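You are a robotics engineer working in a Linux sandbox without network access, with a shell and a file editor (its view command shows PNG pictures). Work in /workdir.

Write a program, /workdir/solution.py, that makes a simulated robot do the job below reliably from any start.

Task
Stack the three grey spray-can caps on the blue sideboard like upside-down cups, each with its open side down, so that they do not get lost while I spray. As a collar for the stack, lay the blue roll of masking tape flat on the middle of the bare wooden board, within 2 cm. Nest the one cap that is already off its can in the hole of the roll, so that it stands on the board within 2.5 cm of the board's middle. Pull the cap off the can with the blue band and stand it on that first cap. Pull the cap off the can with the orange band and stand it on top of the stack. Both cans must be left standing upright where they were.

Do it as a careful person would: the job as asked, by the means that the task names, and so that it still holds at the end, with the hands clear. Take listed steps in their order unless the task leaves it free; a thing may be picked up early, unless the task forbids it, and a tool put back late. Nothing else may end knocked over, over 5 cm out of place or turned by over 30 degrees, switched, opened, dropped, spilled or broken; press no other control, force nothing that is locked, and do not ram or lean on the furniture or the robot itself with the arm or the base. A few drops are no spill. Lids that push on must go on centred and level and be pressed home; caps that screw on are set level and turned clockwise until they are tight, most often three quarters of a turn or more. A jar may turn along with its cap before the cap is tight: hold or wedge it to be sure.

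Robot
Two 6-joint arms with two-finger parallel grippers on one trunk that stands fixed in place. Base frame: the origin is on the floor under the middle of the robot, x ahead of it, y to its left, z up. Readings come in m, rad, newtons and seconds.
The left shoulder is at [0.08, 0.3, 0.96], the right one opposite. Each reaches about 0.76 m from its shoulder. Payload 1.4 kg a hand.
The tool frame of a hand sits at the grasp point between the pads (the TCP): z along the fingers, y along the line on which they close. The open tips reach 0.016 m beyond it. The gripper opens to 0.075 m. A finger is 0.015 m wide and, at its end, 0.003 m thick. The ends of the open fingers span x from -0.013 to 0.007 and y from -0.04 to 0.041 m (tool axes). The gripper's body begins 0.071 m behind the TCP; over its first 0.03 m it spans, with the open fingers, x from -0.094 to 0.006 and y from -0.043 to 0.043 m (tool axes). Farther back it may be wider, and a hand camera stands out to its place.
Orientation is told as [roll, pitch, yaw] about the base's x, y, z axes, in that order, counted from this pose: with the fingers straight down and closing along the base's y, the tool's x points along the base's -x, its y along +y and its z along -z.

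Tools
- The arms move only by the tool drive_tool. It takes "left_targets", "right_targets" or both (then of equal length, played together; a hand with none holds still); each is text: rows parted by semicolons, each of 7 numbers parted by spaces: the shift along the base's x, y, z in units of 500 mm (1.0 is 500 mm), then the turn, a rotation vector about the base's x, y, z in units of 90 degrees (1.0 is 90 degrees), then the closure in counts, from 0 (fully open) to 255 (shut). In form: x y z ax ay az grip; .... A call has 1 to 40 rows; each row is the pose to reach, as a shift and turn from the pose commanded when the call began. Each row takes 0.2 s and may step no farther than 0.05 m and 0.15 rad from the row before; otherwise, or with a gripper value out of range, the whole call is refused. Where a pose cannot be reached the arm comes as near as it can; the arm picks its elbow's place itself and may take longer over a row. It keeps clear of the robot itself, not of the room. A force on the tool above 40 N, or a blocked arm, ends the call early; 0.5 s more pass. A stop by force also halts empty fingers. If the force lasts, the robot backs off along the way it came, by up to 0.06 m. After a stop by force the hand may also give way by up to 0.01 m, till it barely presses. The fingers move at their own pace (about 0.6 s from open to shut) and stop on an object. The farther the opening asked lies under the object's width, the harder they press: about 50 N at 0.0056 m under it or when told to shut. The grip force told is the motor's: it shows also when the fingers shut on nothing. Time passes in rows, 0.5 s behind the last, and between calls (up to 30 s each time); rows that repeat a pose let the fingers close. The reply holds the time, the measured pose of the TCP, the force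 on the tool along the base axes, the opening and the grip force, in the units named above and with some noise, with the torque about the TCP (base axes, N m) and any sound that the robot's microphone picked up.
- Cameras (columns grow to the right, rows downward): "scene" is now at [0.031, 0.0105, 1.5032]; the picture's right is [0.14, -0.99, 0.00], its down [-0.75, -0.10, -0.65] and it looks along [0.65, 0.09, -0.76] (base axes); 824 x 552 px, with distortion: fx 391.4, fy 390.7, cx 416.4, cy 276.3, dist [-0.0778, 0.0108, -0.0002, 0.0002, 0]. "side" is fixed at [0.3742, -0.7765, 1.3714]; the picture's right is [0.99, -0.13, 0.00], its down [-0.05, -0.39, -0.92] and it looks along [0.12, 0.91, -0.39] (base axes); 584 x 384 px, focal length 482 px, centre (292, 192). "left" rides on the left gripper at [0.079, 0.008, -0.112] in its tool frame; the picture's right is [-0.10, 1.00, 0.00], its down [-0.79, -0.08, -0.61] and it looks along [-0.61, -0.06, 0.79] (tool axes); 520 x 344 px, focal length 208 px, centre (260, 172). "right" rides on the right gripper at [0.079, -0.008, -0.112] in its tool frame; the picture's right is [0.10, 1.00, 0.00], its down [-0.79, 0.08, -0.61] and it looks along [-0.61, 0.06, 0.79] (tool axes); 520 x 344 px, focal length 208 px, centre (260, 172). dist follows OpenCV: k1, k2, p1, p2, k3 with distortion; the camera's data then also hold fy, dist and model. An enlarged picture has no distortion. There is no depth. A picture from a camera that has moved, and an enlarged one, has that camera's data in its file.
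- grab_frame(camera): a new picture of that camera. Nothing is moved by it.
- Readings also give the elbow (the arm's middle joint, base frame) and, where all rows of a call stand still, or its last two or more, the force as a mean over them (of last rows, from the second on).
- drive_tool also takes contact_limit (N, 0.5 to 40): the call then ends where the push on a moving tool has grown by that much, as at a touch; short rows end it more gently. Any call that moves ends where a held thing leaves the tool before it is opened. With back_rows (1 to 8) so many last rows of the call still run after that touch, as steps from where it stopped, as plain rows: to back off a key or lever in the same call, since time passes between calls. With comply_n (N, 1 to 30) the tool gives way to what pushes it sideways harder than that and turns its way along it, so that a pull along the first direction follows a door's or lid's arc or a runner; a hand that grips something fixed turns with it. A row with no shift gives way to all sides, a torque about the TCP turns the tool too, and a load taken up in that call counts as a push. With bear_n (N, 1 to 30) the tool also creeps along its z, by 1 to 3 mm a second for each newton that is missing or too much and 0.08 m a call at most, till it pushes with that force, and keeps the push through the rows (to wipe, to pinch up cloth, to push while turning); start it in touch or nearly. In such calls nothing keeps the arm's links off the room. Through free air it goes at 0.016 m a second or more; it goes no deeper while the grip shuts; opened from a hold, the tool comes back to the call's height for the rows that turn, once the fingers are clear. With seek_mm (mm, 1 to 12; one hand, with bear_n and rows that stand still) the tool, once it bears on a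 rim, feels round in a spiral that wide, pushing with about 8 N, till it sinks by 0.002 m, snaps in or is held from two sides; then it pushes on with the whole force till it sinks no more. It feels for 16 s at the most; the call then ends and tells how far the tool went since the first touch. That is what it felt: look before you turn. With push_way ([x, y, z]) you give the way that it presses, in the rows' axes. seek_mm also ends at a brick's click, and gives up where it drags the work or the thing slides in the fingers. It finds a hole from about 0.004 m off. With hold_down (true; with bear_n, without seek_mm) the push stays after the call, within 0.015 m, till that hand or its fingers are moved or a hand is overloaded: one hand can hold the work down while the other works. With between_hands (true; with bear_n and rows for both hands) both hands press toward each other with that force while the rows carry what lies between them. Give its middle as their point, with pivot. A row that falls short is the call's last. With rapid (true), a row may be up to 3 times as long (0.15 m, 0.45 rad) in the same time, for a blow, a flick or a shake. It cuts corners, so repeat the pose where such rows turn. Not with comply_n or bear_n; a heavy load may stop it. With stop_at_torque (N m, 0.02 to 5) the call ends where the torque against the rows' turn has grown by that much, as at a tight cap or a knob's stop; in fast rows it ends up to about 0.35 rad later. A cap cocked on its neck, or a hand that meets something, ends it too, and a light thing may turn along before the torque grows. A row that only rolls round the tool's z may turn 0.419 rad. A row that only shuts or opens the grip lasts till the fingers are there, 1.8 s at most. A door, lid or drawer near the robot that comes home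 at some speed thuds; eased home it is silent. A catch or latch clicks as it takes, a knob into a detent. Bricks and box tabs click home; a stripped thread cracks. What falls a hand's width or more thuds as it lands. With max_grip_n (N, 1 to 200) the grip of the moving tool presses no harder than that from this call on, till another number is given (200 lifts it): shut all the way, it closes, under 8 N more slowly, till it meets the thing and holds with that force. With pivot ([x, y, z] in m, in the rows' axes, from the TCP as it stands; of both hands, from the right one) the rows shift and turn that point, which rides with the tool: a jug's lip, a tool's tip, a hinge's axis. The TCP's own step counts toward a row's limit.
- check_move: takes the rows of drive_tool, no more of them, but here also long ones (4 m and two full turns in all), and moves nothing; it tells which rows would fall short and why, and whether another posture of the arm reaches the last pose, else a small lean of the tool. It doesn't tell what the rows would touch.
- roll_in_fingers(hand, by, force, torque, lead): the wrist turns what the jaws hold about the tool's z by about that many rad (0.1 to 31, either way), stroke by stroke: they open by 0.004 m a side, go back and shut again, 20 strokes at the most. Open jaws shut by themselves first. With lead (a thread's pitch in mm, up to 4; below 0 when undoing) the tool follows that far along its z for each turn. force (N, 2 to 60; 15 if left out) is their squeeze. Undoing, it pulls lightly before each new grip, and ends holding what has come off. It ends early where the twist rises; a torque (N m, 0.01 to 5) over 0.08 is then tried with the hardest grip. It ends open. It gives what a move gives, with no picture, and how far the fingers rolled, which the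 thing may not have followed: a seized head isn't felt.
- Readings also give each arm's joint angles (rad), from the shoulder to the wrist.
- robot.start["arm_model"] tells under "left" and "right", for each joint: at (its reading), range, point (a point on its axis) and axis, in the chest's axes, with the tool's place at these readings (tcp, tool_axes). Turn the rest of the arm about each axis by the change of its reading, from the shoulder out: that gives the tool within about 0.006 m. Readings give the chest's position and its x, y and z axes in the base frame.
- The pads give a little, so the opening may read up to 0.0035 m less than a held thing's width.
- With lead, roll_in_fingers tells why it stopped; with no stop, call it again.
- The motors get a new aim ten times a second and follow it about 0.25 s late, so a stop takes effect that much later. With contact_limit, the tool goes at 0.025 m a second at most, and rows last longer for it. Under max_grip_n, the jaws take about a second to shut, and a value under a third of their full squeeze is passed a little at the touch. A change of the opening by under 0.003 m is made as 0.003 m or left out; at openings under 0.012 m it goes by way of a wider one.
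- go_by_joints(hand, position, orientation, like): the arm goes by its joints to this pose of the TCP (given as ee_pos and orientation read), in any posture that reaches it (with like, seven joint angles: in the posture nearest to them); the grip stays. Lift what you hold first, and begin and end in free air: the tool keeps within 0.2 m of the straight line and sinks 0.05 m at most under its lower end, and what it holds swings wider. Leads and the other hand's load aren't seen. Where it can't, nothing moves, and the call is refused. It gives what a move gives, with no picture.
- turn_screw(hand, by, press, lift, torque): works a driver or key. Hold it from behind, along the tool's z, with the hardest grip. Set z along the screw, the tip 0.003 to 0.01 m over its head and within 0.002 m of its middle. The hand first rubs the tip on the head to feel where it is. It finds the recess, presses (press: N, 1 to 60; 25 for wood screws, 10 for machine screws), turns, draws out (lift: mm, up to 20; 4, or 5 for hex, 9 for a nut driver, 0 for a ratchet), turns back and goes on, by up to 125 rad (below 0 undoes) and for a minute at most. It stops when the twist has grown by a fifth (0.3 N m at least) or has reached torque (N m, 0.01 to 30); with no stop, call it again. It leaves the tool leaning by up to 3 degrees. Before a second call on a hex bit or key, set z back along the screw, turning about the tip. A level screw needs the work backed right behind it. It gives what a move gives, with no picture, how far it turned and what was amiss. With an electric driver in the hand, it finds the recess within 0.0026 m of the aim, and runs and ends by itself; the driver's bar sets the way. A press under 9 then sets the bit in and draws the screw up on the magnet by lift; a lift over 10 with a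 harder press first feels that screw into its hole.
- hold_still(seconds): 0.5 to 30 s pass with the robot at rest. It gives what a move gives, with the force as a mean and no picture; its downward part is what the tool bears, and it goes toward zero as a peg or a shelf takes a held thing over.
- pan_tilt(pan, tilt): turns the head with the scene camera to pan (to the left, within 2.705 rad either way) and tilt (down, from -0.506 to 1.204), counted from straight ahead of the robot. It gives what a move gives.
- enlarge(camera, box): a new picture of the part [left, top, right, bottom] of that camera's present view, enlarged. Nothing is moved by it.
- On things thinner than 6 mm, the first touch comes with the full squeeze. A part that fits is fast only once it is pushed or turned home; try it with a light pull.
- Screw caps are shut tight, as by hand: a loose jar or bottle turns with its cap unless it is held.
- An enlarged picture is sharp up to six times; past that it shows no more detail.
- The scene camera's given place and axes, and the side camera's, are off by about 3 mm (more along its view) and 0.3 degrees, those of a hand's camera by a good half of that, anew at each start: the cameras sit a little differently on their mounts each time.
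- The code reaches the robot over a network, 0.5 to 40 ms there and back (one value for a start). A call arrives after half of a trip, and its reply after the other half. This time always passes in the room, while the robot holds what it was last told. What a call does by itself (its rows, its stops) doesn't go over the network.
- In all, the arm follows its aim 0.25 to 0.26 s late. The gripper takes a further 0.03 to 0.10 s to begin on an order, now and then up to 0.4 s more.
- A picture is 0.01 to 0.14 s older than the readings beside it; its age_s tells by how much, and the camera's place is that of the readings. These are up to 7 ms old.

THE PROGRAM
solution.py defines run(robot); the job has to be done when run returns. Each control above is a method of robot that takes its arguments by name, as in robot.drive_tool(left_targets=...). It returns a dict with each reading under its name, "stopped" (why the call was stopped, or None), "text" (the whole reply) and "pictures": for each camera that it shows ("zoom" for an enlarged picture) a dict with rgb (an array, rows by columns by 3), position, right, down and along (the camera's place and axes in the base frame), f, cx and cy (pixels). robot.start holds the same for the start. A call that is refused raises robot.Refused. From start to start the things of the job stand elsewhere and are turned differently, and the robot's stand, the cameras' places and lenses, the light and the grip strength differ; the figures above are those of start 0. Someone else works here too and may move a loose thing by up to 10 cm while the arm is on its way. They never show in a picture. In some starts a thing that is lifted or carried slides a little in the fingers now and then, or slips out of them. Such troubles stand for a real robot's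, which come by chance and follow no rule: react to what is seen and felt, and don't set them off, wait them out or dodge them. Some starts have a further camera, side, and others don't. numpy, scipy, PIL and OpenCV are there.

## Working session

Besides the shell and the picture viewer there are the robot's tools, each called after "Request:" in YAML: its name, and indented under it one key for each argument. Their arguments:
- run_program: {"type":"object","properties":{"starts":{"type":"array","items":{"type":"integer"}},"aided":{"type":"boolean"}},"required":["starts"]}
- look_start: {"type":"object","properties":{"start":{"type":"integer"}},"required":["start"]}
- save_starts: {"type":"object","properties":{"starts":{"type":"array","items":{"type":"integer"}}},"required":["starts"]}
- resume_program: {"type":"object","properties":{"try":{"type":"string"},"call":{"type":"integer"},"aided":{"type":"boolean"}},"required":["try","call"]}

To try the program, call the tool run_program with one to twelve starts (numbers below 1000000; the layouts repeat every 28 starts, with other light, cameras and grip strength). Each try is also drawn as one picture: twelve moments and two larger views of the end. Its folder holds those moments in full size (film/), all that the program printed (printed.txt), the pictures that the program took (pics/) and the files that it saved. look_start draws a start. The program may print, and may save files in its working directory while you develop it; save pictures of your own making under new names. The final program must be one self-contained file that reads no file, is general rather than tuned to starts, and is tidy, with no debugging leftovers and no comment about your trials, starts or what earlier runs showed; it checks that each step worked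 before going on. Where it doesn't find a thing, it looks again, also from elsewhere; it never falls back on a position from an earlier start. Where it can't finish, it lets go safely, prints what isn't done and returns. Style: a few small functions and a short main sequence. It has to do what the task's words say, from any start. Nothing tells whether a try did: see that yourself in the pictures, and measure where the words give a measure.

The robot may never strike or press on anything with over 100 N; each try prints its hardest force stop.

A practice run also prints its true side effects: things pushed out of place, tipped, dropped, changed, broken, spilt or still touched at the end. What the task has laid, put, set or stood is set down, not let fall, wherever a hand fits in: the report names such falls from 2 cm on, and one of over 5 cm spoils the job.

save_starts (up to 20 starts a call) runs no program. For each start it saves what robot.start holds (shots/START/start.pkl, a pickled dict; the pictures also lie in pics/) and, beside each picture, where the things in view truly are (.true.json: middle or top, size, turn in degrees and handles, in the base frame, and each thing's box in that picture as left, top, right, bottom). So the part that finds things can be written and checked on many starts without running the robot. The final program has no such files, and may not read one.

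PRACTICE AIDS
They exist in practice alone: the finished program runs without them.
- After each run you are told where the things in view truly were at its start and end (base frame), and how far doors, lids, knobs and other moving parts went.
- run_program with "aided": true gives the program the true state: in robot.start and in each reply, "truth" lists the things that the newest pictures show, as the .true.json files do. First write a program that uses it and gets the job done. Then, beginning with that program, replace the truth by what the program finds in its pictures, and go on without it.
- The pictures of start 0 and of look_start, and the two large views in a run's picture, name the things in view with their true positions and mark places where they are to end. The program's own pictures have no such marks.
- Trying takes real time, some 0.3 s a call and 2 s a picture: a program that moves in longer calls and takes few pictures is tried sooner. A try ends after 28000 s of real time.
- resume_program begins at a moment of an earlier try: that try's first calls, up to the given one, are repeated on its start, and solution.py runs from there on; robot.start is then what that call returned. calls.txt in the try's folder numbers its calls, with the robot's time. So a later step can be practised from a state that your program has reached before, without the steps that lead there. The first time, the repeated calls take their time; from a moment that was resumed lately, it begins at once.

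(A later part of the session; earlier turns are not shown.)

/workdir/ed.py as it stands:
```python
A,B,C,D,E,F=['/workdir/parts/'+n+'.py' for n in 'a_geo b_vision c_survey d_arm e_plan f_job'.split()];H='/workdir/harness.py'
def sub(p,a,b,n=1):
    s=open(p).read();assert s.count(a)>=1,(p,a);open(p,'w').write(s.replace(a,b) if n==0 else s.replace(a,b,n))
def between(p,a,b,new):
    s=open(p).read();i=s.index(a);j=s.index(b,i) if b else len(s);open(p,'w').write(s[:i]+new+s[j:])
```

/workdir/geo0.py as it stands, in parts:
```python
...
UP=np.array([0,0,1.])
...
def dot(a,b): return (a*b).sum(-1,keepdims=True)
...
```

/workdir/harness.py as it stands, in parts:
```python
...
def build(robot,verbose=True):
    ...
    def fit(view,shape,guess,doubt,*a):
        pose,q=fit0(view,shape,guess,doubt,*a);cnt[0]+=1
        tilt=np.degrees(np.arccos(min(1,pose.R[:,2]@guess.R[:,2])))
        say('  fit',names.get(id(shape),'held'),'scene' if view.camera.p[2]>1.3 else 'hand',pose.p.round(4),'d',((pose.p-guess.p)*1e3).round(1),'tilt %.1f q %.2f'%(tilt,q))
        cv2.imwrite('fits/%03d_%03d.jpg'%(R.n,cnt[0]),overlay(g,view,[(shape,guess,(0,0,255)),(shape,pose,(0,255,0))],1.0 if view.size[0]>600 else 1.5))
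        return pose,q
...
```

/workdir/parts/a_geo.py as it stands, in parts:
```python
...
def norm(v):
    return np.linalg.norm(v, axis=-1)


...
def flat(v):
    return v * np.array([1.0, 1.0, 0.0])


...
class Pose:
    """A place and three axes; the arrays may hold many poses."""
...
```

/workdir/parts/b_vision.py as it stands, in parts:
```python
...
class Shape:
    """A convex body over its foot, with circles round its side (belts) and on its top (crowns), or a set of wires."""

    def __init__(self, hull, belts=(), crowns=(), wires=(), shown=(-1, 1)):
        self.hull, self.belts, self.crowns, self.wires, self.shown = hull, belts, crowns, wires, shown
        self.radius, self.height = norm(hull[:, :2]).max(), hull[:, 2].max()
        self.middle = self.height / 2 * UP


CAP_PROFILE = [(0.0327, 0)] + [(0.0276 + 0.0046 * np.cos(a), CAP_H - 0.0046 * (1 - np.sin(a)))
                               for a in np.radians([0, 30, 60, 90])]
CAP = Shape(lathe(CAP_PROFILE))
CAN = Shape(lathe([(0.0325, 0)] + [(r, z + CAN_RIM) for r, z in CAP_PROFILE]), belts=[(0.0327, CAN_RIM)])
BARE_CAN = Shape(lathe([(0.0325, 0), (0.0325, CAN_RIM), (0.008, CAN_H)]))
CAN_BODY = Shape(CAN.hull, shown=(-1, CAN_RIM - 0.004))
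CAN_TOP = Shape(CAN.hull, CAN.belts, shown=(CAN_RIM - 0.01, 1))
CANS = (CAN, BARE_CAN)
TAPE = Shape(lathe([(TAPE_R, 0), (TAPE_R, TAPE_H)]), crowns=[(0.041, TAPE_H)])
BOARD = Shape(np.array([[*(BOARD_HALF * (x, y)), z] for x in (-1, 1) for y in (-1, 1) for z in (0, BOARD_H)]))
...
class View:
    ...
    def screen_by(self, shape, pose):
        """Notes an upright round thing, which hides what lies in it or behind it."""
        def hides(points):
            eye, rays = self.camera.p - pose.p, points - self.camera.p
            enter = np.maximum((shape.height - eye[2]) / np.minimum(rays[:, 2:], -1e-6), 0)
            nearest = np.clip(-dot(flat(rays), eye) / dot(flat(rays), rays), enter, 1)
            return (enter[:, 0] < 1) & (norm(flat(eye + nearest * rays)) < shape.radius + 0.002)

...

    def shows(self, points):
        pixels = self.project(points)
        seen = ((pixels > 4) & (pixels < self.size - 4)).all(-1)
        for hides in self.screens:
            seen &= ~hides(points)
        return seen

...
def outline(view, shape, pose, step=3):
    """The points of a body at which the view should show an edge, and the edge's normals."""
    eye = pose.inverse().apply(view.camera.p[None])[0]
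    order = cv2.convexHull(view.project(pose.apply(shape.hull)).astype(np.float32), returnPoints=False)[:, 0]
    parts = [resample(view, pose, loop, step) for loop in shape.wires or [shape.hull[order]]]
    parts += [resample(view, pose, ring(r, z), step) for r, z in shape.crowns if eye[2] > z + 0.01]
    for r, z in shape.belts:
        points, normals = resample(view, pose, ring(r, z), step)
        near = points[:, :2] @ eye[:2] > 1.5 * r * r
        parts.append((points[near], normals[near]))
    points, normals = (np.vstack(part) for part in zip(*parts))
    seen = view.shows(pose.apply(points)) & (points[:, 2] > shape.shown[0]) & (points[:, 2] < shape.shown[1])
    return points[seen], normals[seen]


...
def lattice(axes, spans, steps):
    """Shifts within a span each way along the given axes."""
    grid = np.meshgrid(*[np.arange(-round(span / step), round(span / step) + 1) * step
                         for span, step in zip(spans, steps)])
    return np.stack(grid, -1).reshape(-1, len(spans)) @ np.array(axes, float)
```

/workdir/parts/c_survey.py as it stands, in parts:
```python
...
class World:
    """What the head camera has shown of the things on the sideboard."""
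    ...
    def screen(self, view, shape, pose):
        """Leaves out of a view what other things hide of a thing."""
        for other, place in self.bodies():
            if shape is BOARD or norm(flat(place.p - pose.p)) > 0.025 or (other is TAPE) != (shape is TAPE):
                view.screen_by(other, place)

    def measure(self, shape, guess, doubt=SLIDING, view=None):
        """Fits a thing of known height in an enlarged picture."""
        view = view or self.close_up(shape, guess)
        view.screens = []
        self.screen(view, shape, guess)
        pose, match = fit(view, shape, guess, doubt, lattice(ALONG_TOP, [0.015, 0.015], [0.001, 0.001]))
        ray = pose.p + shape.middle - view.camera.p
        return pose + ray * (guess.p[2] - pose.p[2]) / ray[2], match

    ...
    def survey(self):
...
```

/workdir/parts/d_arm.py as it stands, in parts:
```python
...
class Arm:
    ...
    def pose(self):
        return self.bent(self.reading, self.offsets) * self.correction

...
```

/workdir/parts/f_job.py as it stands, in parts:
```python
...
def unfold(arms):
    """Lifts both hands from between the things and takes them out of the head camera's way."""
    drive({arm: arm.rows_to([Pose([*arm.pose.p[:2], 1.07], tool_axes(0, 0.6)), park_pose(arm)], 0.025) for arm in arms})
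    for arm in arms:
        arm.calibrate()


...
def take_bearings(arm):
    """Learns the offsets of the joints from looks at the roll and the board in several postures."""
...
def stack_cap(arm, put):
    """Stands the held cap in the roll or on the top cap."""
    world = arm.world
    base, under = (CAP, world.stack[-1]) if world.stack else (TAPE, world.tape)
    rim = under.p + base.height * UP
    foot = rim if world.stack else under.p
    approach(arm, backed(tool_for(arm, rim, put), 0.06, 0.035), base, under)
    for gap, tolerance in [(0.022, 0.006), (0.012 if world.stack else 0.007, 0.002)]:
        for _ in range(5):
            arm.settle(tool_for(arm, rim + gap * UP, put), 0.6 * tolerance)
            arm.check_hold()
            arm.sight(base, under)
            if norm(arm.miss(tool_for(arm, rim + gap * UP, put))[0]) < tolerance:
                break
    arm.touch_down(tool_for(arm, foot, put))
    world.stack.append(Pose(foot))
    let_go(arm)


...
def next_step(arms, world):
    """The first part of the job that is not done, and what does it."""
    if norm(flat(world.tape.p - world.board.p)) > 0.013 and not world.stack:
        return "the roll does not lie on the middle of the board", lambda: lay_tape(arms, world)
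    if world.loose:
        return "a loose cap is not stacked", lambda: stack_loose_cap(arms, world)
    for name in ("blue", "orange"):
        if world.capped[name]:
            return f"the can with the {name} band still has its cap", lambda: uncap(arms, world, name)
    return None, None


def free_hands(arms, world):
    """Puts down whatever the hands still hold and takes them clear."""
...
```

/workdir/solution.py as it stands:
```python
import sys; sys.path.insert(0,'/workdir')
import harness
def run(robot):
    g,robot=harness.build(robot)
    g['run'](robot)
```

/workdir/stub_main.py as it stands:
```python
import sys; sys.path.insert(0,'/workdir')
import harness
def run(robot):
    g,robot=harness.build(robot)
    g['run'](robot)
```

View /tmp/m.png

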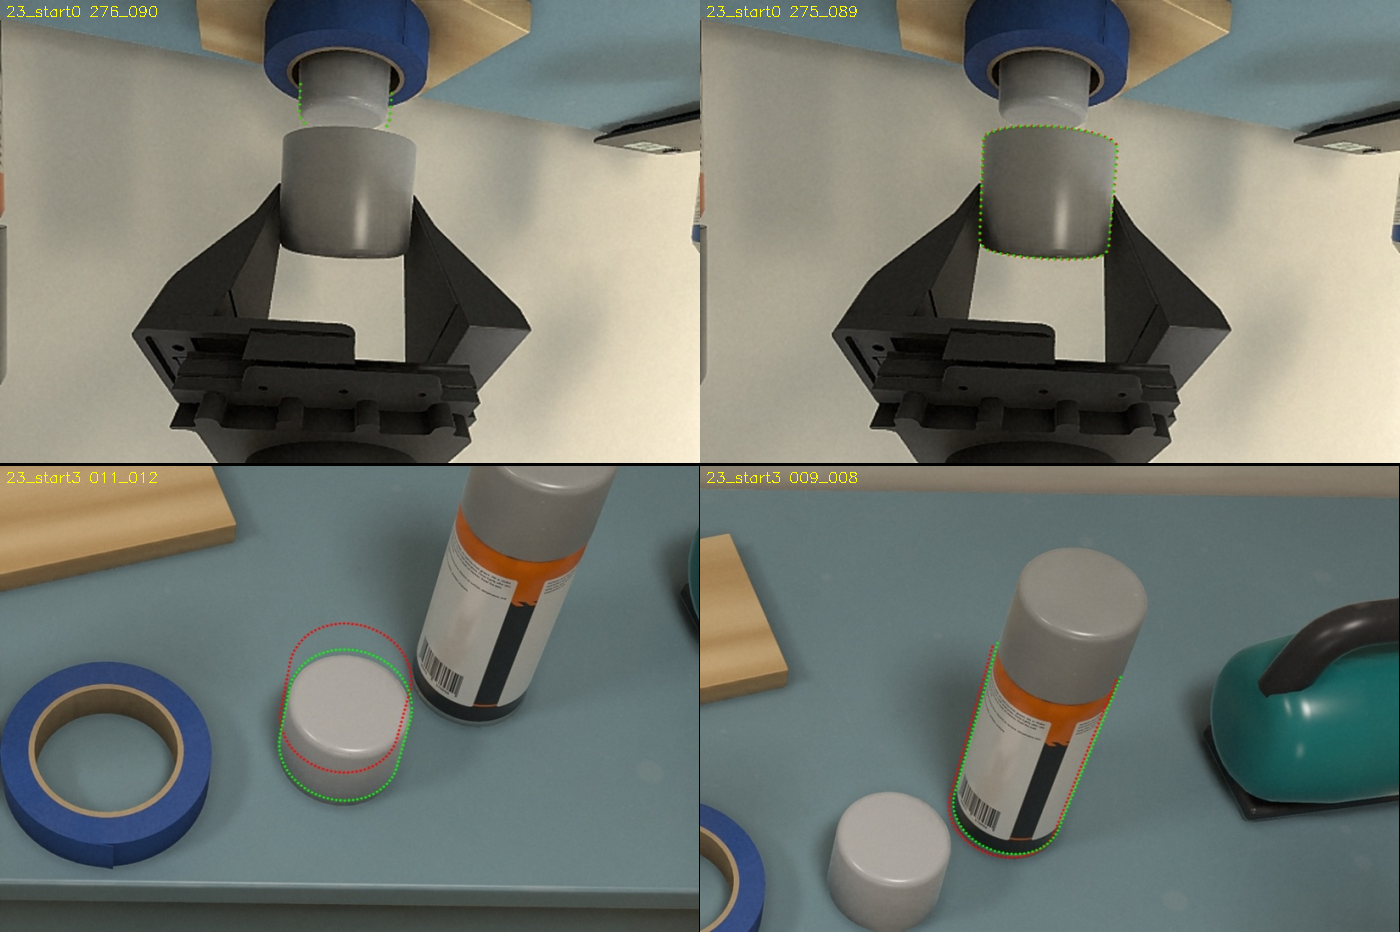

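```bash
cd /workdir && cat > /tmp/e.py <<'EOF'
import sys; sys.path.insert(0,'/workdir')
from ed import *
sub(B,'''    """A convex body over its foot, with circles round its side (belts) and on its top (crowns), or a set of wires."""

    def __init__(self, hull, belts=(), crowns=(), wires=(), shown=(-1, 1)):
        self.hull, self.belts, self.crowns, self.wires, self.shown = hull, belts, crowns, wires, shown
        self.radius, self.height = norm(hull[:, :2]).max(), hull[:, 2].max()
        self.middle = self.height / 2 * UP
''','''    """A convex body over its foot, with circles round its side (belts) and on its top (crowns), or a set of wires.

    Only what lies between the heights shown counts; collar is where the roll lies round or under a cap."""

    def __init__(self, hull, belts=(), crowns=(), wires=(), shown=(-1, 1), collar=None):
        self.hull, self.belts, self.crowns, self.wires = hull, belts, crowns, wires
        self.shown, self.collar = shown, collar
        self.radius, self.height = norm(hull[:, :2]).max(), hull[:, 2].max()
        self.middle = self.height / 2 * UP

    def hides(self, points, eye):
        """Which points lie in or behind the body, taken as a round post; all are counted from its foot."""
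        rays = points - eye
        enter = np.maximum((self.height - eye[2]) / np.minimum(rays[:, 2:], -1e-6), 0)
        nearest = np.clip(-dot(flat(rays), eye) / dot(flat(rays), rays), enter, 1)
        return (enter[:, 0] < 1) & (norm(flat(eye + nearest * rays)) < self.radius + 0.002)
''')
between(B,'        def hides(points):','    def shows(self','''        self.screens.append(lambda points: shape.hides(points - pose.p, self.camera.p - pose.p))

''')
sub(B,'''    return points[seen], normals[seen]
''','''    if shape.collar is None:
        return points[seen], normals[seen]
    seen &= ~TAPE.hides(points - shape.collar, eye - shape.collar)
    more, more_normals = outline(view, TAPE, pose * Pose(shape.collar), step)
    clear = ~shape.hides(more + shape.collar, eye)
    return np.vstack([points[seen], more[clear] + shape.collar]), np.vstack([normals[seen], more_normals[clear]])
''')
sub(C,'''            if shape is BOARD or norm(flat(place.p - pose.p)) > 0.025 or (other is TAPE) != (shape is TAPE):''','''            if shape is BOARD or norm(flat(place.p - pose.p)) > 0.025 or {shape, other} == {TAPE, CAP}:''')
sub(C,'lattice(ALONG_TOP, [0.015, 0.015], [0.001, 0.001])','lattice(ALONG_TOP, [0.026, 0.02], [0.001, 0.001])')
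sub(F,'''    base, under = (CAP, world.stack[-1]) if world.stack else (TAPE, world.tape)
''','''    under = world.stack[-1] if world.stack else world.tape
    base = Shape(CAP.hull, collar=world.tape.p - under.p) if world.stack else TAPE
''')
between(F,'def run(robot):',None,'''def run(robot):
    world = World(robot)
    arms = left, right = Arm(robot, world, "left"), Arm(robot, world, "right")
    left.other, right.other = right, left
    unfold(arms)
    wanting = "the things were not found"
    for _ in range(12):
        try:
            free_hands(arms, world)
            world.survey()
            wanting, step = next_step(arms, world)
            if step is None:
                return print("The caps are stacked.")
            step()
        except Trouble as trouble:
            print("TROUBLE", trouble)
            world.gaze += 1
''')
sub(F,'''    if norm(flat(world.tape.p - world.board.p)) > 0.013 and not world.stack:''','''    if not all(arm.offsets.any() for arm in arms):
        return "the hands have not found their bearings", lambda: [take_bearings(arm) for arm in arms]
    if norm(flat(world.tape.p - world.board.p)) > 0.013 and not world.stack:''')
sub(H,"names.get(id(shape),'held')","names.get(id(shape),'held' if shape.collar is None else 'pile')")
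EOF
python3 /tmp/e.py && cat t6.py | head -60; cp stub_main.py solution.py
```

```text
from geo0 import *
from lib_truth import *
def cyl(c,r,posts):
    o=np.full(c.shape[:-2],1.)
    for x,y,R,top in posts:
        h=np.hypot(c[...,0]-x,c[...,1]-y)-R;v=c[...,2]-top
        d=np.where((h>0)&(v>0),np.hypot(h,v),np.maximum(h,v))-r;o=np.minimum(o,d.min(-1))
    return o
Y,T=np.meshgrid(np.radians(np.arange(-60,61,5)),np.radians(np.arange(20,96,2.5)));Y=Y.ravel();T=T.ravel()
def best(side,xy,z,posts,off=0,edge=.33,cap=0.03,full=False,own=None):
    yaw=np.arctan2(xy[1]-.3*side,xy[0]-.06)+Y;R=axes(yaw,T);p=np.r_[xy,z]+off*R[...,1]
    c,r,sl,q=arm_balls(side,p,R)
    cl=cyl(c,r,posts);tb=np.where(c[...,0]+r>edge,c[...,2]-r-.8,1)[:,:-16].min(-1);cl=np.minimum(cl,tb+0.01)
    if own is not None: cl=np.minimum(cl,cyl(c[:,:-16],r[:-16],[own])+0.015)
    cl=np.where(sl>0.08,cl,-1)
    if full: return c,r,cl
    sc=np.minimum(cl,cap)-0.005*abs(Y)-0.005*abs(T-.9);i=sc.argmax()
    return ('%3d(%3d,%2d)'%(cl[i]*1e3,np.degrees(Y[i]).round(),np.degrees(T[i]).round()) if cl[i]>-1 else '     --    '),cl[i]
def lay(s):
    Tt=truth(s);g=lambda n:[t['centre'][:2] for t in Tt if t['name']==n]
    b,o=sorted(g('spray can'),key=lambda t:-t[1]);lid=[t['centre'][:2] for t in Tt if t['name']=='lid' and t['centre'][2]<.9][0]
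    v=g('hand vacuum')[0];cl=[(v[0]-.174*k,v[1]+.985*k,.05,.956) for k in(-.05,0,.05,.1,.14)]+[(*g('dial')[0],.033,.86)]
    return b,o,lid,g('masking tape')[0],g('bare sample board')[0],cl,v[0]-.2
if __name__=='__main__':
  for s in range(28):
    b,o,lid,tape,bd,cl,edge=lay(s);out='%2d'%s
    cans=[(*b,.033,.999),(*o,.033,.999)]
    for side in(1,-1):
        out+=' || '+max((best(side,bd,.843,cans+cl+[(*lid,.033,.851)],off,edge) for off in(-.047,.047)),key=lambda a:a[1])[0]
        out+=best(side,bd,.86,cans+cl,0,edge)[0]+best(side,bd,.905,[(*b,.033,.979),cans[1]]+cl,0,edge)[0]+best(side,bd,.956,[(*b,.033,.979),(*o,.033,.979)]+cl,0,edge)[0]
    print(out)
```

Request:
run_program:
  starts: [0,3,4,5,6,7]
  aided: true

```text
start 0: the program ran to its end; ended at 611 s after 506 calls; force stops 0; side effects: none; picture: runs/024_start0/film.png
truly, at the start (base frame, m): masking tape middle [0.41, 0.242, 0.812], turned -73.0 degrees; bare sample board middle [0.649, -0.065, 0.809], turned -98.0 degrees; lid middle [0.44, -0.03, 0.826], turned 90.0 degrees; spray can middle [0.568, 0.252, 0.889], turned -36.0 degrees; lid middle [0.568, 0.252, 0.973], turned -36.0 degrees; spray can middle [0.551, -0.222, 0.889], turned 77.0 degrees; lid middle [0.551, -0.222, 0.973], turned 77.0 degrees; dial middle [0.45, 0.45, 0.848], turned to 0.0 degrees (shut 0.0, open 355.0); kitchen timer middle [0.45, 0.45, 0.817], turned 90.0 degrees; kitchen scale middle [0.64, 0.4, 0.809], turned 90.0 degrees; hand vacuum middle [0.52, -0.521, 0.876], turned 100.0 degrees; top sideboard drawer middle [0.474, -0.15, 0.63], slid to 0.0 (shut 0.0, open 0.308)
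truly, at the end (base frame, m): masking tape middle [0.654, -0.065, 0.83], turned -111.0 degrees; bare sample board middle [0.649, -0.065, 0.809], turned -98.0 degrees; lid middle [0.656, -0.063, 0.844], turned 72.0 degrees; spray can middle [0.574, 0.251, 0.889], turned -35.0 degrees; lid middle [0.658, -0.061, 0.895], turned 162.0 degrees; spray can middle [0.557, -0.22, 0.889], turned 77.0 degrees; lid middle [0.66, -0.061, 0.947], turned -170.0 degrees; hand vacuum power button middle [0.506, -0.442, 0.952], slid to -0.0 (shut 0.0, open 0.002); dial middle [0.45, 0.45, 0.848], turned to 0.0 degrees (shut 0.0, open 355.0); kitchen timer middle [0.45, 0.45, 0.817], turned 90.0 degrees; hand vacuum middle [0.52, -0.521, 0.876], turned 100.0 degrees; kitchen scale middle [0.64, 0.4, 0.809], turned 90.0 degrees
truly, parts that move: dial turns from 0 (shut) to 355 (open) degrees: 0 at the start, 0 to 0 on the way, 0 at the end; top sideboard drawer slides from 0 (shut) to 308 (open) mm: 0 at the start, 0 to 0 on the way, 0 at the end; hand vacuum power button slides from 0 (shut) to 2 (open) mm: -0 at the start, -0 to -0 on the way, -0 at the end; kitchen scale tare button slides from 0 (shut) to 2 (open) mm: -0 at the start, -0 to -0 on the way, -0 at the end; left sideboard door turns from 0 (shut) to 108 (open) degrees: 0 at the start, 0 to 0 on the way, 0 at the end
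#506 The caps are stacked.

start 3: the program ran to its end; ended at 519 s after 451 calls; force stops 0; side effects: none; picture: runs/024_start3/film.png
truly, at the start (base frame, m): masking tape middle [0.446, 0.001, 0.812], turned -87.0 degrees; bare sample board middle [0.645, 0.033, 0.809], turned 106.0 degrees; lid middle [0.46, -0.126, 0.826], turned 90.0 degrees; spray can middle [0.449, 0.131, 0.889], turned 142.0 degrees; lid middle [0.449, 0.131, 0.973], turned 142.0 degrees; spray can middle [0.511, -0.205, 0.889], turned 91.0 degrees; lid middle [0.511, -0.205, 0.973], turned 91.0 degrees; dial middle [0.47, 0.354, 0.848], turned to 0.0 degrees (shut 0.0, open 355.0); kitchen timer middle [0.47, 0.354, 0.817], turned 90.0 degrees; hand vacuum power button middle [0.556, -0.442, 0.952], slid to -0.0 (shut 0.0, open 0.002); hand vacuum middle [0.57, -0.521, 0.876], turned 100.0 degrees; kitchen scale middle [0.66, 0.304, 0.809], turned 90.0 degrees; top sideboard drawer middle [0.524, -0.15, 0.63], slid to 0.0 (shut 0.0, open 0.308); kitchen scale tare button middle [0.746, 0.359, 0.819], slid to -0.0 (shut 0.0, open 0.002)
truly, at the end (base frame, m): masking tape middle [0.649, 0.035, 0.83], turned -80.0 degrees; bare sample board middle [0.645, 0.033, 0.809], turned 106.0 degrees; lid middle [0.651, 0.037, 0.844], turned 126.0 degrees; spray can middle [0.452, 0.131, 0.889], turned 144.0 degrees; lid middle [0.652, 0.037, 0.895], turned -15.0 degrees; spray can middle [0.516, -0.205, 0.889], turned 91.0 degrees; lid middle [0.656, 0.035, 0.947], turned -100.0 degrees; hand vacuum power button middle [0.556, -0.442, 0.952], slid to -0.0 (shut 0.0, open 0.002); dial middle [0.47, 0.354, 0.848], turned to 0.0 degrees (shut 0.0, open 355.0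); kitchen timer middle [0.47, 0.354, 0.817], turned 90.0 degrees; hand vacuum middle [0.57, -0.521, 0.876], turned 100.0 degrees
truly, parts that move: dial turns from 0 (shut) to 355 (open) degrees: 0 at the start, 0 to 0 on the way, 0 at the end; hand vacuum power button slides from 0 (shut) to 2 (open) mm: -0 at the start, -0 to -0 on the way, -0 at the end; top sideboard drawer slides from 0 (shut) to 308 (open) mm: 0 at the start, 0 to 0 on the way, 0 at the end; kitchen scale tare button slides from 0 (shut) to 2 (open) mm: -0 at the start, -0 to -0 on the way, -0 at the end
#451 The caps are stacked.

start 4: the program ran to its end; ended at 507 s after 441 calls; force stops 0; side effects: none; picture: runs/024_start4/film.png
truly, at the start (base frame, m): masking tape middle [0.458, 0.023, 0.812], turned 27.0 degrees; bare sample board middle [0.655, 0.04, 0.809], turned 165.0 degrees; lid middle [0.46, -0.104, 0.826], turned 90.0 degrees; spray can middle [0.491, 0.164, 0.889], turned -99.0 degrees; lid middle [0.491, 0.164, 0.973], turned -99.0 degrees; spray can middle [0.577, -0.186, 0.889], turned -125.0 degrees; lid middle [0.577, -0.186, 0.973], turned -125.0 degrees; dial middle [0.47, 0.376, 0.848], turned to 0.0 degrees (shut 0.0, open 355.0); kitchen timer middle [0.47, 0.376, 0.817], turned 90.0 degrees; hand vacuum power button middle [0.556, -0.442, 0.952], slid to -0.0 (shut 0.0, open 0.002); hand vacuum middle [0.57, -0.521, 0.876], turned 100.0 degrees; kitchen scale middle [0.66, 0.326, 0.809], turned 90.0 degrees; top sideboard drawer middle [0.524, -0.15, 0.63], slid to 0.0 (shut 0.0, open 0.308); kitchen scale tare button middle [0.746, 0.381, 0.819], slid to -0.0 (shut 0.0, open 0.002)
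truly, at the end (base frame, m): masking tape middle [0.659, 0.038, 0.83], turned 33.0 degrees; bare sample board middle [0.655, 0.04, 0.809], turned 165.0 degrees; lid middle [0.664, 0.04, 0.844], turned 130.0 degrees; spray can middle [0.496, 0.16, 0.889], turned -100.0 degrees; lid middle [0.665, 0.041, 0.895], turned 163.0 degrees; spray can middle [0.581, -0.185, 0.889], turned -125.0 degrees; lid middle [0.667, 0.042, 0.947], turned 20.0 degrees; hand vacuum power button middle [0.556, -0.442, 0.952], slid to -0.0 (shut 0.0, open 0.002); dial middle [0.47, 0.376, 0.848], turned to 0.0 degrees (shut 0.0, open 355.0); kitchen timer middle [0.47, 0.376, 0.817], turned 90.0 degrees; hand vacuum middle [0.57, -0.521, 0.876], turned 100.0 degrees
truly, parts that move: dial turns from 0 (shut) to 355 (open) degrees: 0 at the start, 0 to 0 on the way, 0 at the end; hand vacuum power button slides from 0 (shut) to 2 (open) mm: -0 at the start, -0 to -0 on the way, -0 at the end; top sideboard drawer slides from 0 (shut) to 308 (open) mm: 0 at the start, 0 to 0 on the way, 0 at the end; kitchen scale tare button slides from 0 (shut) to 2 (open) mm: -0 at the start, -0 to -0 on the way, -0 at the end
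#441 The caps are stacked.

start 5: the program ran to its end; ended at 445 s after 389 calls; force stops 0; side effects: none; picture: runs/024_start5/film.png
truly, at the start (base frame, m): masking tape middle [0.445, 0.148, 0.812], turned 115.0 degrees; bare sample board middle [0.731, -0.073, 0.809], turned 101.0 degrees; lid middle [0.503, -0.03, 0.826], turned 90.0 degrees; spray can middle [0.472, 0.29, 0.889], turned 139.0 degrees; lid middle [0.472, 0.29, 0.973], turned 139.0 degrees; spray can middle [0.527, -0.163, 0.889], turned -160.0 degrees; lid middle [0.527, -0.163, 0.973], turned -160.0 degrees; hand vacuum middle [0.57, -0.521, 0.876], turned 100.0 degrees; dial middle [0.513, 0.45, 0.848], turned to 0.0 degrees (shut 0.0, open 355.0); top sideboard drawer middle [0.524, -0.15, 0.63], slid to 0.0 (shut 0.0, open 0.308); kitchen scale middle [0.703, 0.4, 0.809], turned 90.0 degrees
truly, at the end (base frame, m): masking tape middle [0.718, -0.074, 0.83], turned -161.0 degrees; bare sample board middle [0.731, -0.073, 0.809], turned 101.0 degrees; lid middle [0.499, -0.073, 0.832], turned 101.0 degrees; spray can middle [0.472, 0.29, 0.889], turned 139.0 degrees; lid middle [0.472, 0.29, 0.973], turned 139.0 degrees; spray can middle [0.521, -0.16, 0.889], turned -152.0 degrees; lid middle [0.521, -0.16, 0.973], turned -152.0 degrees; hand vacuum power button middle [0.556, -0.442, 0.952], slid to -0.0 (shut 0.0, open 0.002); dial middle [0.513, 0.45, 0.848], turned to 0.0 degrees (shut 0.0, open 355.0); kitchen timer middle [0.513, 0.45, 0.817], turned 90.0 degrees; hand vacuum middle [0.57, -0.521, 0.876], turned 100.0 degrees
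truly, parts that move: dial turns from 0 (shut) to 355 (open) degrees: 0 at the start, 0 to 0 on the way, 0 at the end; top sideboard drawer slides from 0 (shut) to 308 (open) mm: 0 at the start, 0 to 0 on the way, 0 at the end; hand vacuum power button slides from 0 (shut) to 2 (open) mm: -0 at the start, -0 to -0 on the way, -0 at the end; left sideboard door turns from 0 (shut) to 108 (open) degrees: 0 at the start, 0 to 0 on the way, 0 at the end
#78 TROUBLE the right arm is held up
#128 STOP stopped in row 7 (right hand): the held thing left the tool; the commanded pose is now the measured one
#128 TROUBLE stopped in row 7 (right hand): the held thing left the tool; the commanded pose is now the measured one
#227 TROUBLE the right hand found nothing to stand its load on
#311 TROUBLE the board was not found
#331 TROUBLE the right arm is held up
#345 TROUBLE the cap was not found
#356 TROUBLE the cap was not found
#367 TROUBLE the cap was not found
#378 TROUBLE the cap was not found
#389 TROUBLE the cap was not found

start 6: the program ran to its end; ended at 630 s after 537 calls; force stops 0; side effects: none; picture: runs/024_start6/film.png
truly, at the start (base frame, m): masking tape middle [0.423, 0.005, 0.812], turned 85.0 degrees; bare sample board middle [0.691, 0.03, 0.809], turned -8.0 degrees; lid middle [0.46, -0.102, 0.826], turned 90.0 degrees; spray can middle [0.445, 0.166, 0.889], turned 90.0 degrees; lid middle [0.445, 0.166, 0.973], turned 90.0 degrees; spray can middle [0.495, -0.202, 0.889], turned -88.0 degrees; lid middle [0.495, -0.202, 0.973], turned -88.0 degrees; dial middle [0.47, 0.378, 0.848], turned to 0.0 degrees (shut 0.0, open 355.0); kitchen timer middle [0.47, 0.378, 0.817], turned 90.0 degrees; hand vacuum middle [0.57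, -0.521, 0.876], turned 100.0 degrees; kitchen scale middle [0.66, 0.328, 0.809], turned 90.0 degrees; top sideboard drawer middle [0.524, -0.15, 0.63], slid to 0.0 (shut 0.0, open 0.308); kitchen scale tare button middle [0.746, 0.383, 0.819], slid to -0.0 (shut 0.0, open 0.002)
truly, at the end (base frame, m): masking tape middle [0.694, 0.031, 0.83], turned 96.0 degrees; bare sample board middle [0.691, 0.03, 0.809], turned -8.0 degrees; lid middle [0.698, 0.029, 0.844], turned 122.0 degrees; spray can middle [0.45, 0.164, 0.889], turned 92.0 degrees; lid middle [0.696, 0.03, 0.895], turned 28.0 degrees; spray can middle [0.498, -0.199, 0.889], turned -87.0 degrees; lid middle [0.698, 0.029, 0.947], turned 25.0 degrees; hand vacuum power button middle [0.556, -0.442, 0.952], slid to -0.0 (shut 0.0, open 0.002); dial middle [0.47, 0.378, 0.848], turned to 0.0 degrees (shut 0.0, open 355.0); kitchen timer middle [0.47, 0.378, 0.817], turned 90.0 degrees; hand vacuum middle [0.57, -0.521, 0.876], turned 100.0 degrees
truly, parts that move: dial turns from 0 (shut) to 355 (open) degrees: 0 at the start, 0 to 0 on the way, 0 at the end; top sideboard drawer slides from 0 (shut) to 308 (open) mm: 0 at the start, 0 to 0 on the way, 0 at the end; kitchen scale tare button slides from 0 (shut) to 2 (open) mm: -0 at the start, -0 to -0 on the way, -0 at the end; hand vacuum power button slides from 0 (shut) to 2 (open) mm: -0 at the start, -0 to -0 on the way, -0 at the end
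#537 The caps are stacked.

start 7: the program ran to its end; ended at 509 s after 431 calls; force stops 0; side effects: none; picture: runs/024_start7/film.png
truly, at the start (base frame, m): masking tape middle [0.392, 0.026, 0.812], turned -177.0 degrees; bare sample board middle [0.619, 0.082, 0.809], turned 80.0 degrees; lid middle [0.41, -0.078, 0.826], turned 90.0 degrees; spray can middle [0.389, 0.293, 0.889], turned -77.0 degrees; lid middle [0.389, 0.293, 0.973], turned -77.0 degrees; spray can middle [0.517, -0.133, 0.889], turned -66.0 degrees; lid middle [0.517, -0.133, 0.973], turned -66.0 degrees; dial middle [0.42, 0.402, 0.848], turned to 0.0 degrees (shut 0.0, open 355.0); kitchen timer middle [0.42, 0.402, 0.817], turned 90.0 degrees; hand vacuum middle [0.52, -0.471, 0.876], turned 100.0 degrees; kitchen scale middle [0.61, 0.352, 0.809], turned 90.0 degrees; kitchen scale tare button middle [0.696, 0.407, 0.819], slid to -0.0 (shut 0.0, open 0.002); top sideboard drawer middle [0.474, -0.1, 0.63], slid to 0.0 (shut 0.0, open 0.308)
truly, at the end (base frame, m): masking tape middle [0.622, 0.083, 0.83], turned -156.0 degrees; bare sample board middle [0.619, 0.082, 0.809], turned 80.0 degrees; lid middle [0.625, 0.082, 0.844], turned 116.0 degrees; spray can middle [0.395, 0.296, 0.889], turned -77.0 degrees; lid middle [0.625, 0.079, 0.895], turned 172.0 degrees; spray can middle [0.52, -0.13, 0.889], turned -66.0 degrees; lid middle [0.627, 0.08, 0.947], turned 73.0 degrees; hand vacuum power button middle [0.506, -0.392, 0.952], slid to -0.0 (shut 0.0, open 0.002); dial middle [0.42, 0.402, 0.848], turned to 0.0 degrees (shut 0.0, open 355.0); kitchen timer middle [0.42, 0.402, 0.817], turned 90.0 degrees; hand vacuum middle [0.52,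 -0.471, 0.876], turned 100.0 degrees; kitchen scale middle [0.61, 0.352, 0.809], turned 90.0 degrees
truly, parts that move: dial turns from 0 (shut) to 355 (open) degrees: 0 at the start, 0 to 0 on the way, 0 at the end; kitchen scale tare button slides from 0 (shut) to 2 (open) mm: -0 at the start, -0 to -0 on the way, -0 at the end; top sideboard drawer slides from 0 (shut) to 308 (open) mm: 0 at the start, 0 to 0 on the way, 0 at the end; hand vacuum power button slides from 0 (shut) to 2 (open) mm: -0 at the start, -0 to -0 on the way, -0 at the end; middle sideboard drawer slides from 0 (shut) to 308 (open) mm: 0 at the start, 0 to 0 on the way, 0 at the end
#431 The caps are stacked.
```

```bash
cd /workdir; awk '{n=substr($1,2)+0} n>=55 && n<=135' runs/024_start5/log.txt | cut -c1-200 | grep -v TRUTH
```

```text
#66 98s   settle r [0.408 0.179 0.823] yt [49. 62.] calls 12 miss [ 0.4 -1.3 -0.9] lead [ 3.  4. 11.] slack 104
#67 98s   fit TAPE hand [0.4434 0.1487 0.8007] d [0.  0.3 0.7] tilt 0.3 q 0.97
#68 99s     T ('maskin', [0.444, 0.149, 0.813], 0)
#68 99s   grip r (0, 30) -> 0.0197 30.7
#69 99s   fit TAPE hand [0.4421 0.1491 0.7998] d [-1.3  0.7 -0.2] tilt 0.1 q 0.99
#70 101s     T ('maskin', [0.443, 0.147, 0.837], 2)
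#71 101s     T ('maskin', [0.444, 0.148, 0.845], 1)
#71 101s   settle r [0.408 0.178 0.857] yt [49. 62.] calls 2 miss [-0.2 -0.1 -1.7] lead [ 5.  5. 22.] slack 113
#72 101s   fit TAPE hand [0.4414 0.1487 0.8332] d [-0.4 -0.1  0. ] tilt 0.2 q 0.94
#72 101s   route r [ 0.69  -0.038  0.88 ] [14. 62.] n 20 cost 0.0 0.5 0.5 cpu 1.5
#73 107s     T ('maskin', [0.7, -0.077, 0.867], 2)
#74 107s   fit TAPE hand [ 0.6958 -0.0797  0.8546] d [ 0.3 -0.2 -0.3] tilt 0.3 q 0.99
#75 107s   fit BOARD hand [ 0.7289 -0.0759  0.7994] d [-1.  -2.6 -0.6] tilt 0.5 q 1.00
#75 107s   corr r [-2.  2.  1.] [-0.2 -0.   0.4]
#76 109s     T ('maskin', [0.736, -0.067, 0.865], 2) ('spray ', [0.529, -0.161, 0.89], 1) ('lid', [0.53, -0.161, 0.973], 1)
#77 110s     T ('maskin', [0.734, -0.068, 0.862], 1) ('spray ', [0.528, -0.161, 0.889], 0) ('lid', [0.529, -0.161, 0.973], 0)
#78 111s     T ('maskin', [0.729, -0.07, 0.86], 1) ('spray ', [0.526, -0.162, 0.89], 1) ('lid', [0.526, -0.163, 0.973], 1)
#78 111s TROUBLE the right arm is held up
#78 111s > park left
#78 111s > put_aside right
#78 111s   route r [0.412 0.111 0.857] [45. 62.] n 24 cost 1.9 1.9 0.0 cpu 1.5
#79 124s     T ('maskin', [0.492, 0.062, 0.921], 1) ('spray ', [0.521, -0.16, 0.889], 0) ('lid', [0.521, -0.16, 0.973], 0)
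#80 126s     T ('maskin', [0.447, 0.075, 0.847], 1)
#81 126s   fit TAPE hand [0.4427 0.0781 0.8352] d [ 0.2  0.1 -0.3] tilt 0.2 q 0.97
#81 126s > set_down right
#82 127s     T ('maskin', [0.448, 0.077, 0.823], 0)
#82 127s   settle r [0.412 0.111 0.835] yt [45. 62.] calls 1 miss [ 0.1 -0.1 -1.4] lead [1. 2. 1.] slack 94
#83 128s     T ('maskin', [0.448, 0.077, 0.818], 0)
#84 128s     T ('maskin', [0.448, 0.077, 0.815], 0)
#85 129s     T ('maskin', [0.448, 0.077, 0.813], 0)
#86 130s     T ('maskin', [0.449, 0.078, 0.813], 1)
#87 130s     T ('maskin', [0.45, 0.079, 0.814], 1)
#88 131s   down r calls 6 miss [2.5 1.9 1.8] lead [-2.  0. -2.] F [-1.6, -1.2, 0.1]
#88 131s > let_go right
#89 132s     T ('maskin', [0.45, 0.079, 0.812], 0)
#89 132s   grip r (0.042,) -> 0.0417 0.0
#90 135s > park right
#90 135s   route r [ 0.3  -0.42  1.08] [-27.  60.] n 29 cost 0.0 0.0 0.0 cpu 1.4
#94 144s   fit BOARD scene [ 0.7314 -0.0742  0.7979] d [ 1.4 -4.2 -2.1] tilt 0.0 q 0.95
#95 144s   fit TAPE scene [0.4469 0.0785 0.8011] d [-3.1  3.5  1.1] tilt 0.0 q 1.00
#96 144s   fit CAP scene [0.4651 0.0588 0.9024] d [ 17.5 -19.9   0. ] tilt 0.0 q 0.08
#96 144s   fit CAP scene [0.4246 0.0767 0.8511] d [-23.   -1.9  -0.1] tilt 0.0 q 0.33
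#96 144s   fit CAP scene [0.4229 0.0757 0.7998] d [-24.6  -2.9  -0.2] tilt 0.0 q 0.52
#97 144s   fit CAN_BODY scene [ 0.5229 -0.1627  0.7989] d [ 2.9 -2.7 -1.1] tilt 0.0 q 0.80
#97 144s   fit CAP scene [ 0.5186 -0.1611  0.9478] d [-3.4  1.3  0.4] tilt 0.0 q 0.96
#98 144s   fit CAN_BODY scene [0.4735 0.292  0.7991] d [ 3.5  7.  -0.9] tilt 0.0 q 0.95
#98 144s   fit CAP scene [0.4698 0.2898 0.9476] d [-3.  -1.8  0.2] tilt 0.0 q 1.00
#99 144s   fit CAP scene [ 0.5015 -0.0308  0.7989] d [-3.5 -0.8 -1.1] tilt 0.0 q 0.99
#99 144s SURVEY board [ 0.7293 -0.074 ] tape [0.4475 0.0786 0.8   ] stack [] loose [array([ 0.5008, -0.0307,  0.8   ])] {'orange': (array([ 0.5189, -0.1612]), True), 'blue': (array([0.47  , 0.2899]), 
#99 144s > lay_tape
#99 144s > shut_on right
#99 144s   route r [0.404 0.102 0.878] [44. 62.] n 29 cost 0.0 0.0 0.0 cpu 1.4
#101 157s   fit TAPE hand [0.4457 0.082  0.8006] d [-1.8  3.4  0.6] tilt 0.4 q 1.00
#101 157s   corr r [ 1. -4. -0.] [ 0.   0.3 -0.1]
#102 158s   settle r [0.415 0.112 0.849] yt [44. 62.] calls 1 miss [-0.5  0.6 -0.5] lead [-0.  5. -1.] slack 98
#103 158s   fit TAPE hand [0.4471 0.0794 0.8005] d [-0.5  0.7  0.5] tilt 0.2 q 0.97
#112 165s   settle r [0.415 0.112 0.823] yt [44. 62.] calls 9 miss [ 0.9  0.7 -0.1] lead [2. 2. 2.] slack 91
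#113 165s   fit TAPE hand [0.4489 0.0765 0.8003] d [ 1.4 -2.1  0.3] tilt 0.1 q 0.99
#121 171s   settle r [0.415 0.112 0.823] yt [44. 62.] calls 8 miss [ 1.2 -0.2  0.7] lead [0. 1. 6.] slack 91
#122 171s   fit TAPE hand [0.4475 0.0789 0.8   ] d [-0.1  0.3  0. ] tilt 0.1 q 0.99
#123 173s     T ('maskin', [0.451, 0.082, 0.813], 0)
#123 173s   grip r (0, 30) -> 0.019 30.7
#124 173s   fit TAPE hand [0.4484 0.0818 0.8003] d [0.9 3.1 0.3] tilt 0.2 q 0.99
#125 174s     T ('maskin', [0.445, 0.076, 0.833], 2)
#126 175s     T ('maskin', [0.449, 0.082, 0.844], 1)
#126 175s   settle r [0.416 0.112 0.86 ] yt [44. 62.] calls 2 miss [-0.7 -0.3 -3.1] lead [ 5.  7. 22.] slack 102
#127 175s   fit TAPE hand [0.4474 0.0813 0.8324] d [-0.2 -0.   0.3] tilt 0.2 q 0.96
#127 175s   route r [ 0.688 -0.039  0.882] [14. 62.] n 19 cost 0.0 0.5 0.5 cpu 1.9
#128 179s     T ('maskin', [0.456, 0.072, 0.816], 3) ('lid', [0.513, -0.073, 0.826], 0)
#128 179s STOP stopped in row 7 (right hand): the held thing left the tool; the commanded pose is now the measured one
#128 179s TROUBLE stopped in row 7 (right hand): the held thing left the tool; the commanded pose is now the measured one
#128 179s > let_go right
#129 180s     T ('maskin', [0.458, 0.074, 0.812], 0)
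#129 180s   grip r (0.042,) -> 0.0422 0.1
#130 183s > park left
#130 183s > park right
#130 183s   route r [ 0.3  -0.42  1.08] [-27.  60.] n 24 cost 0.0 0.0 0.0 cpu 1.4
#134 191s   fit BOARD scene [ 0.7345 -0.0728  0.7961] d [ 4.5 -2.8 -3.9] tilt 0.0 q 0.88
#135 191s   fit TAPE scene [0.4565 0.0742 0.8015] d [1.5 4.2 1.5] tilt 0.0 q 0.97
```

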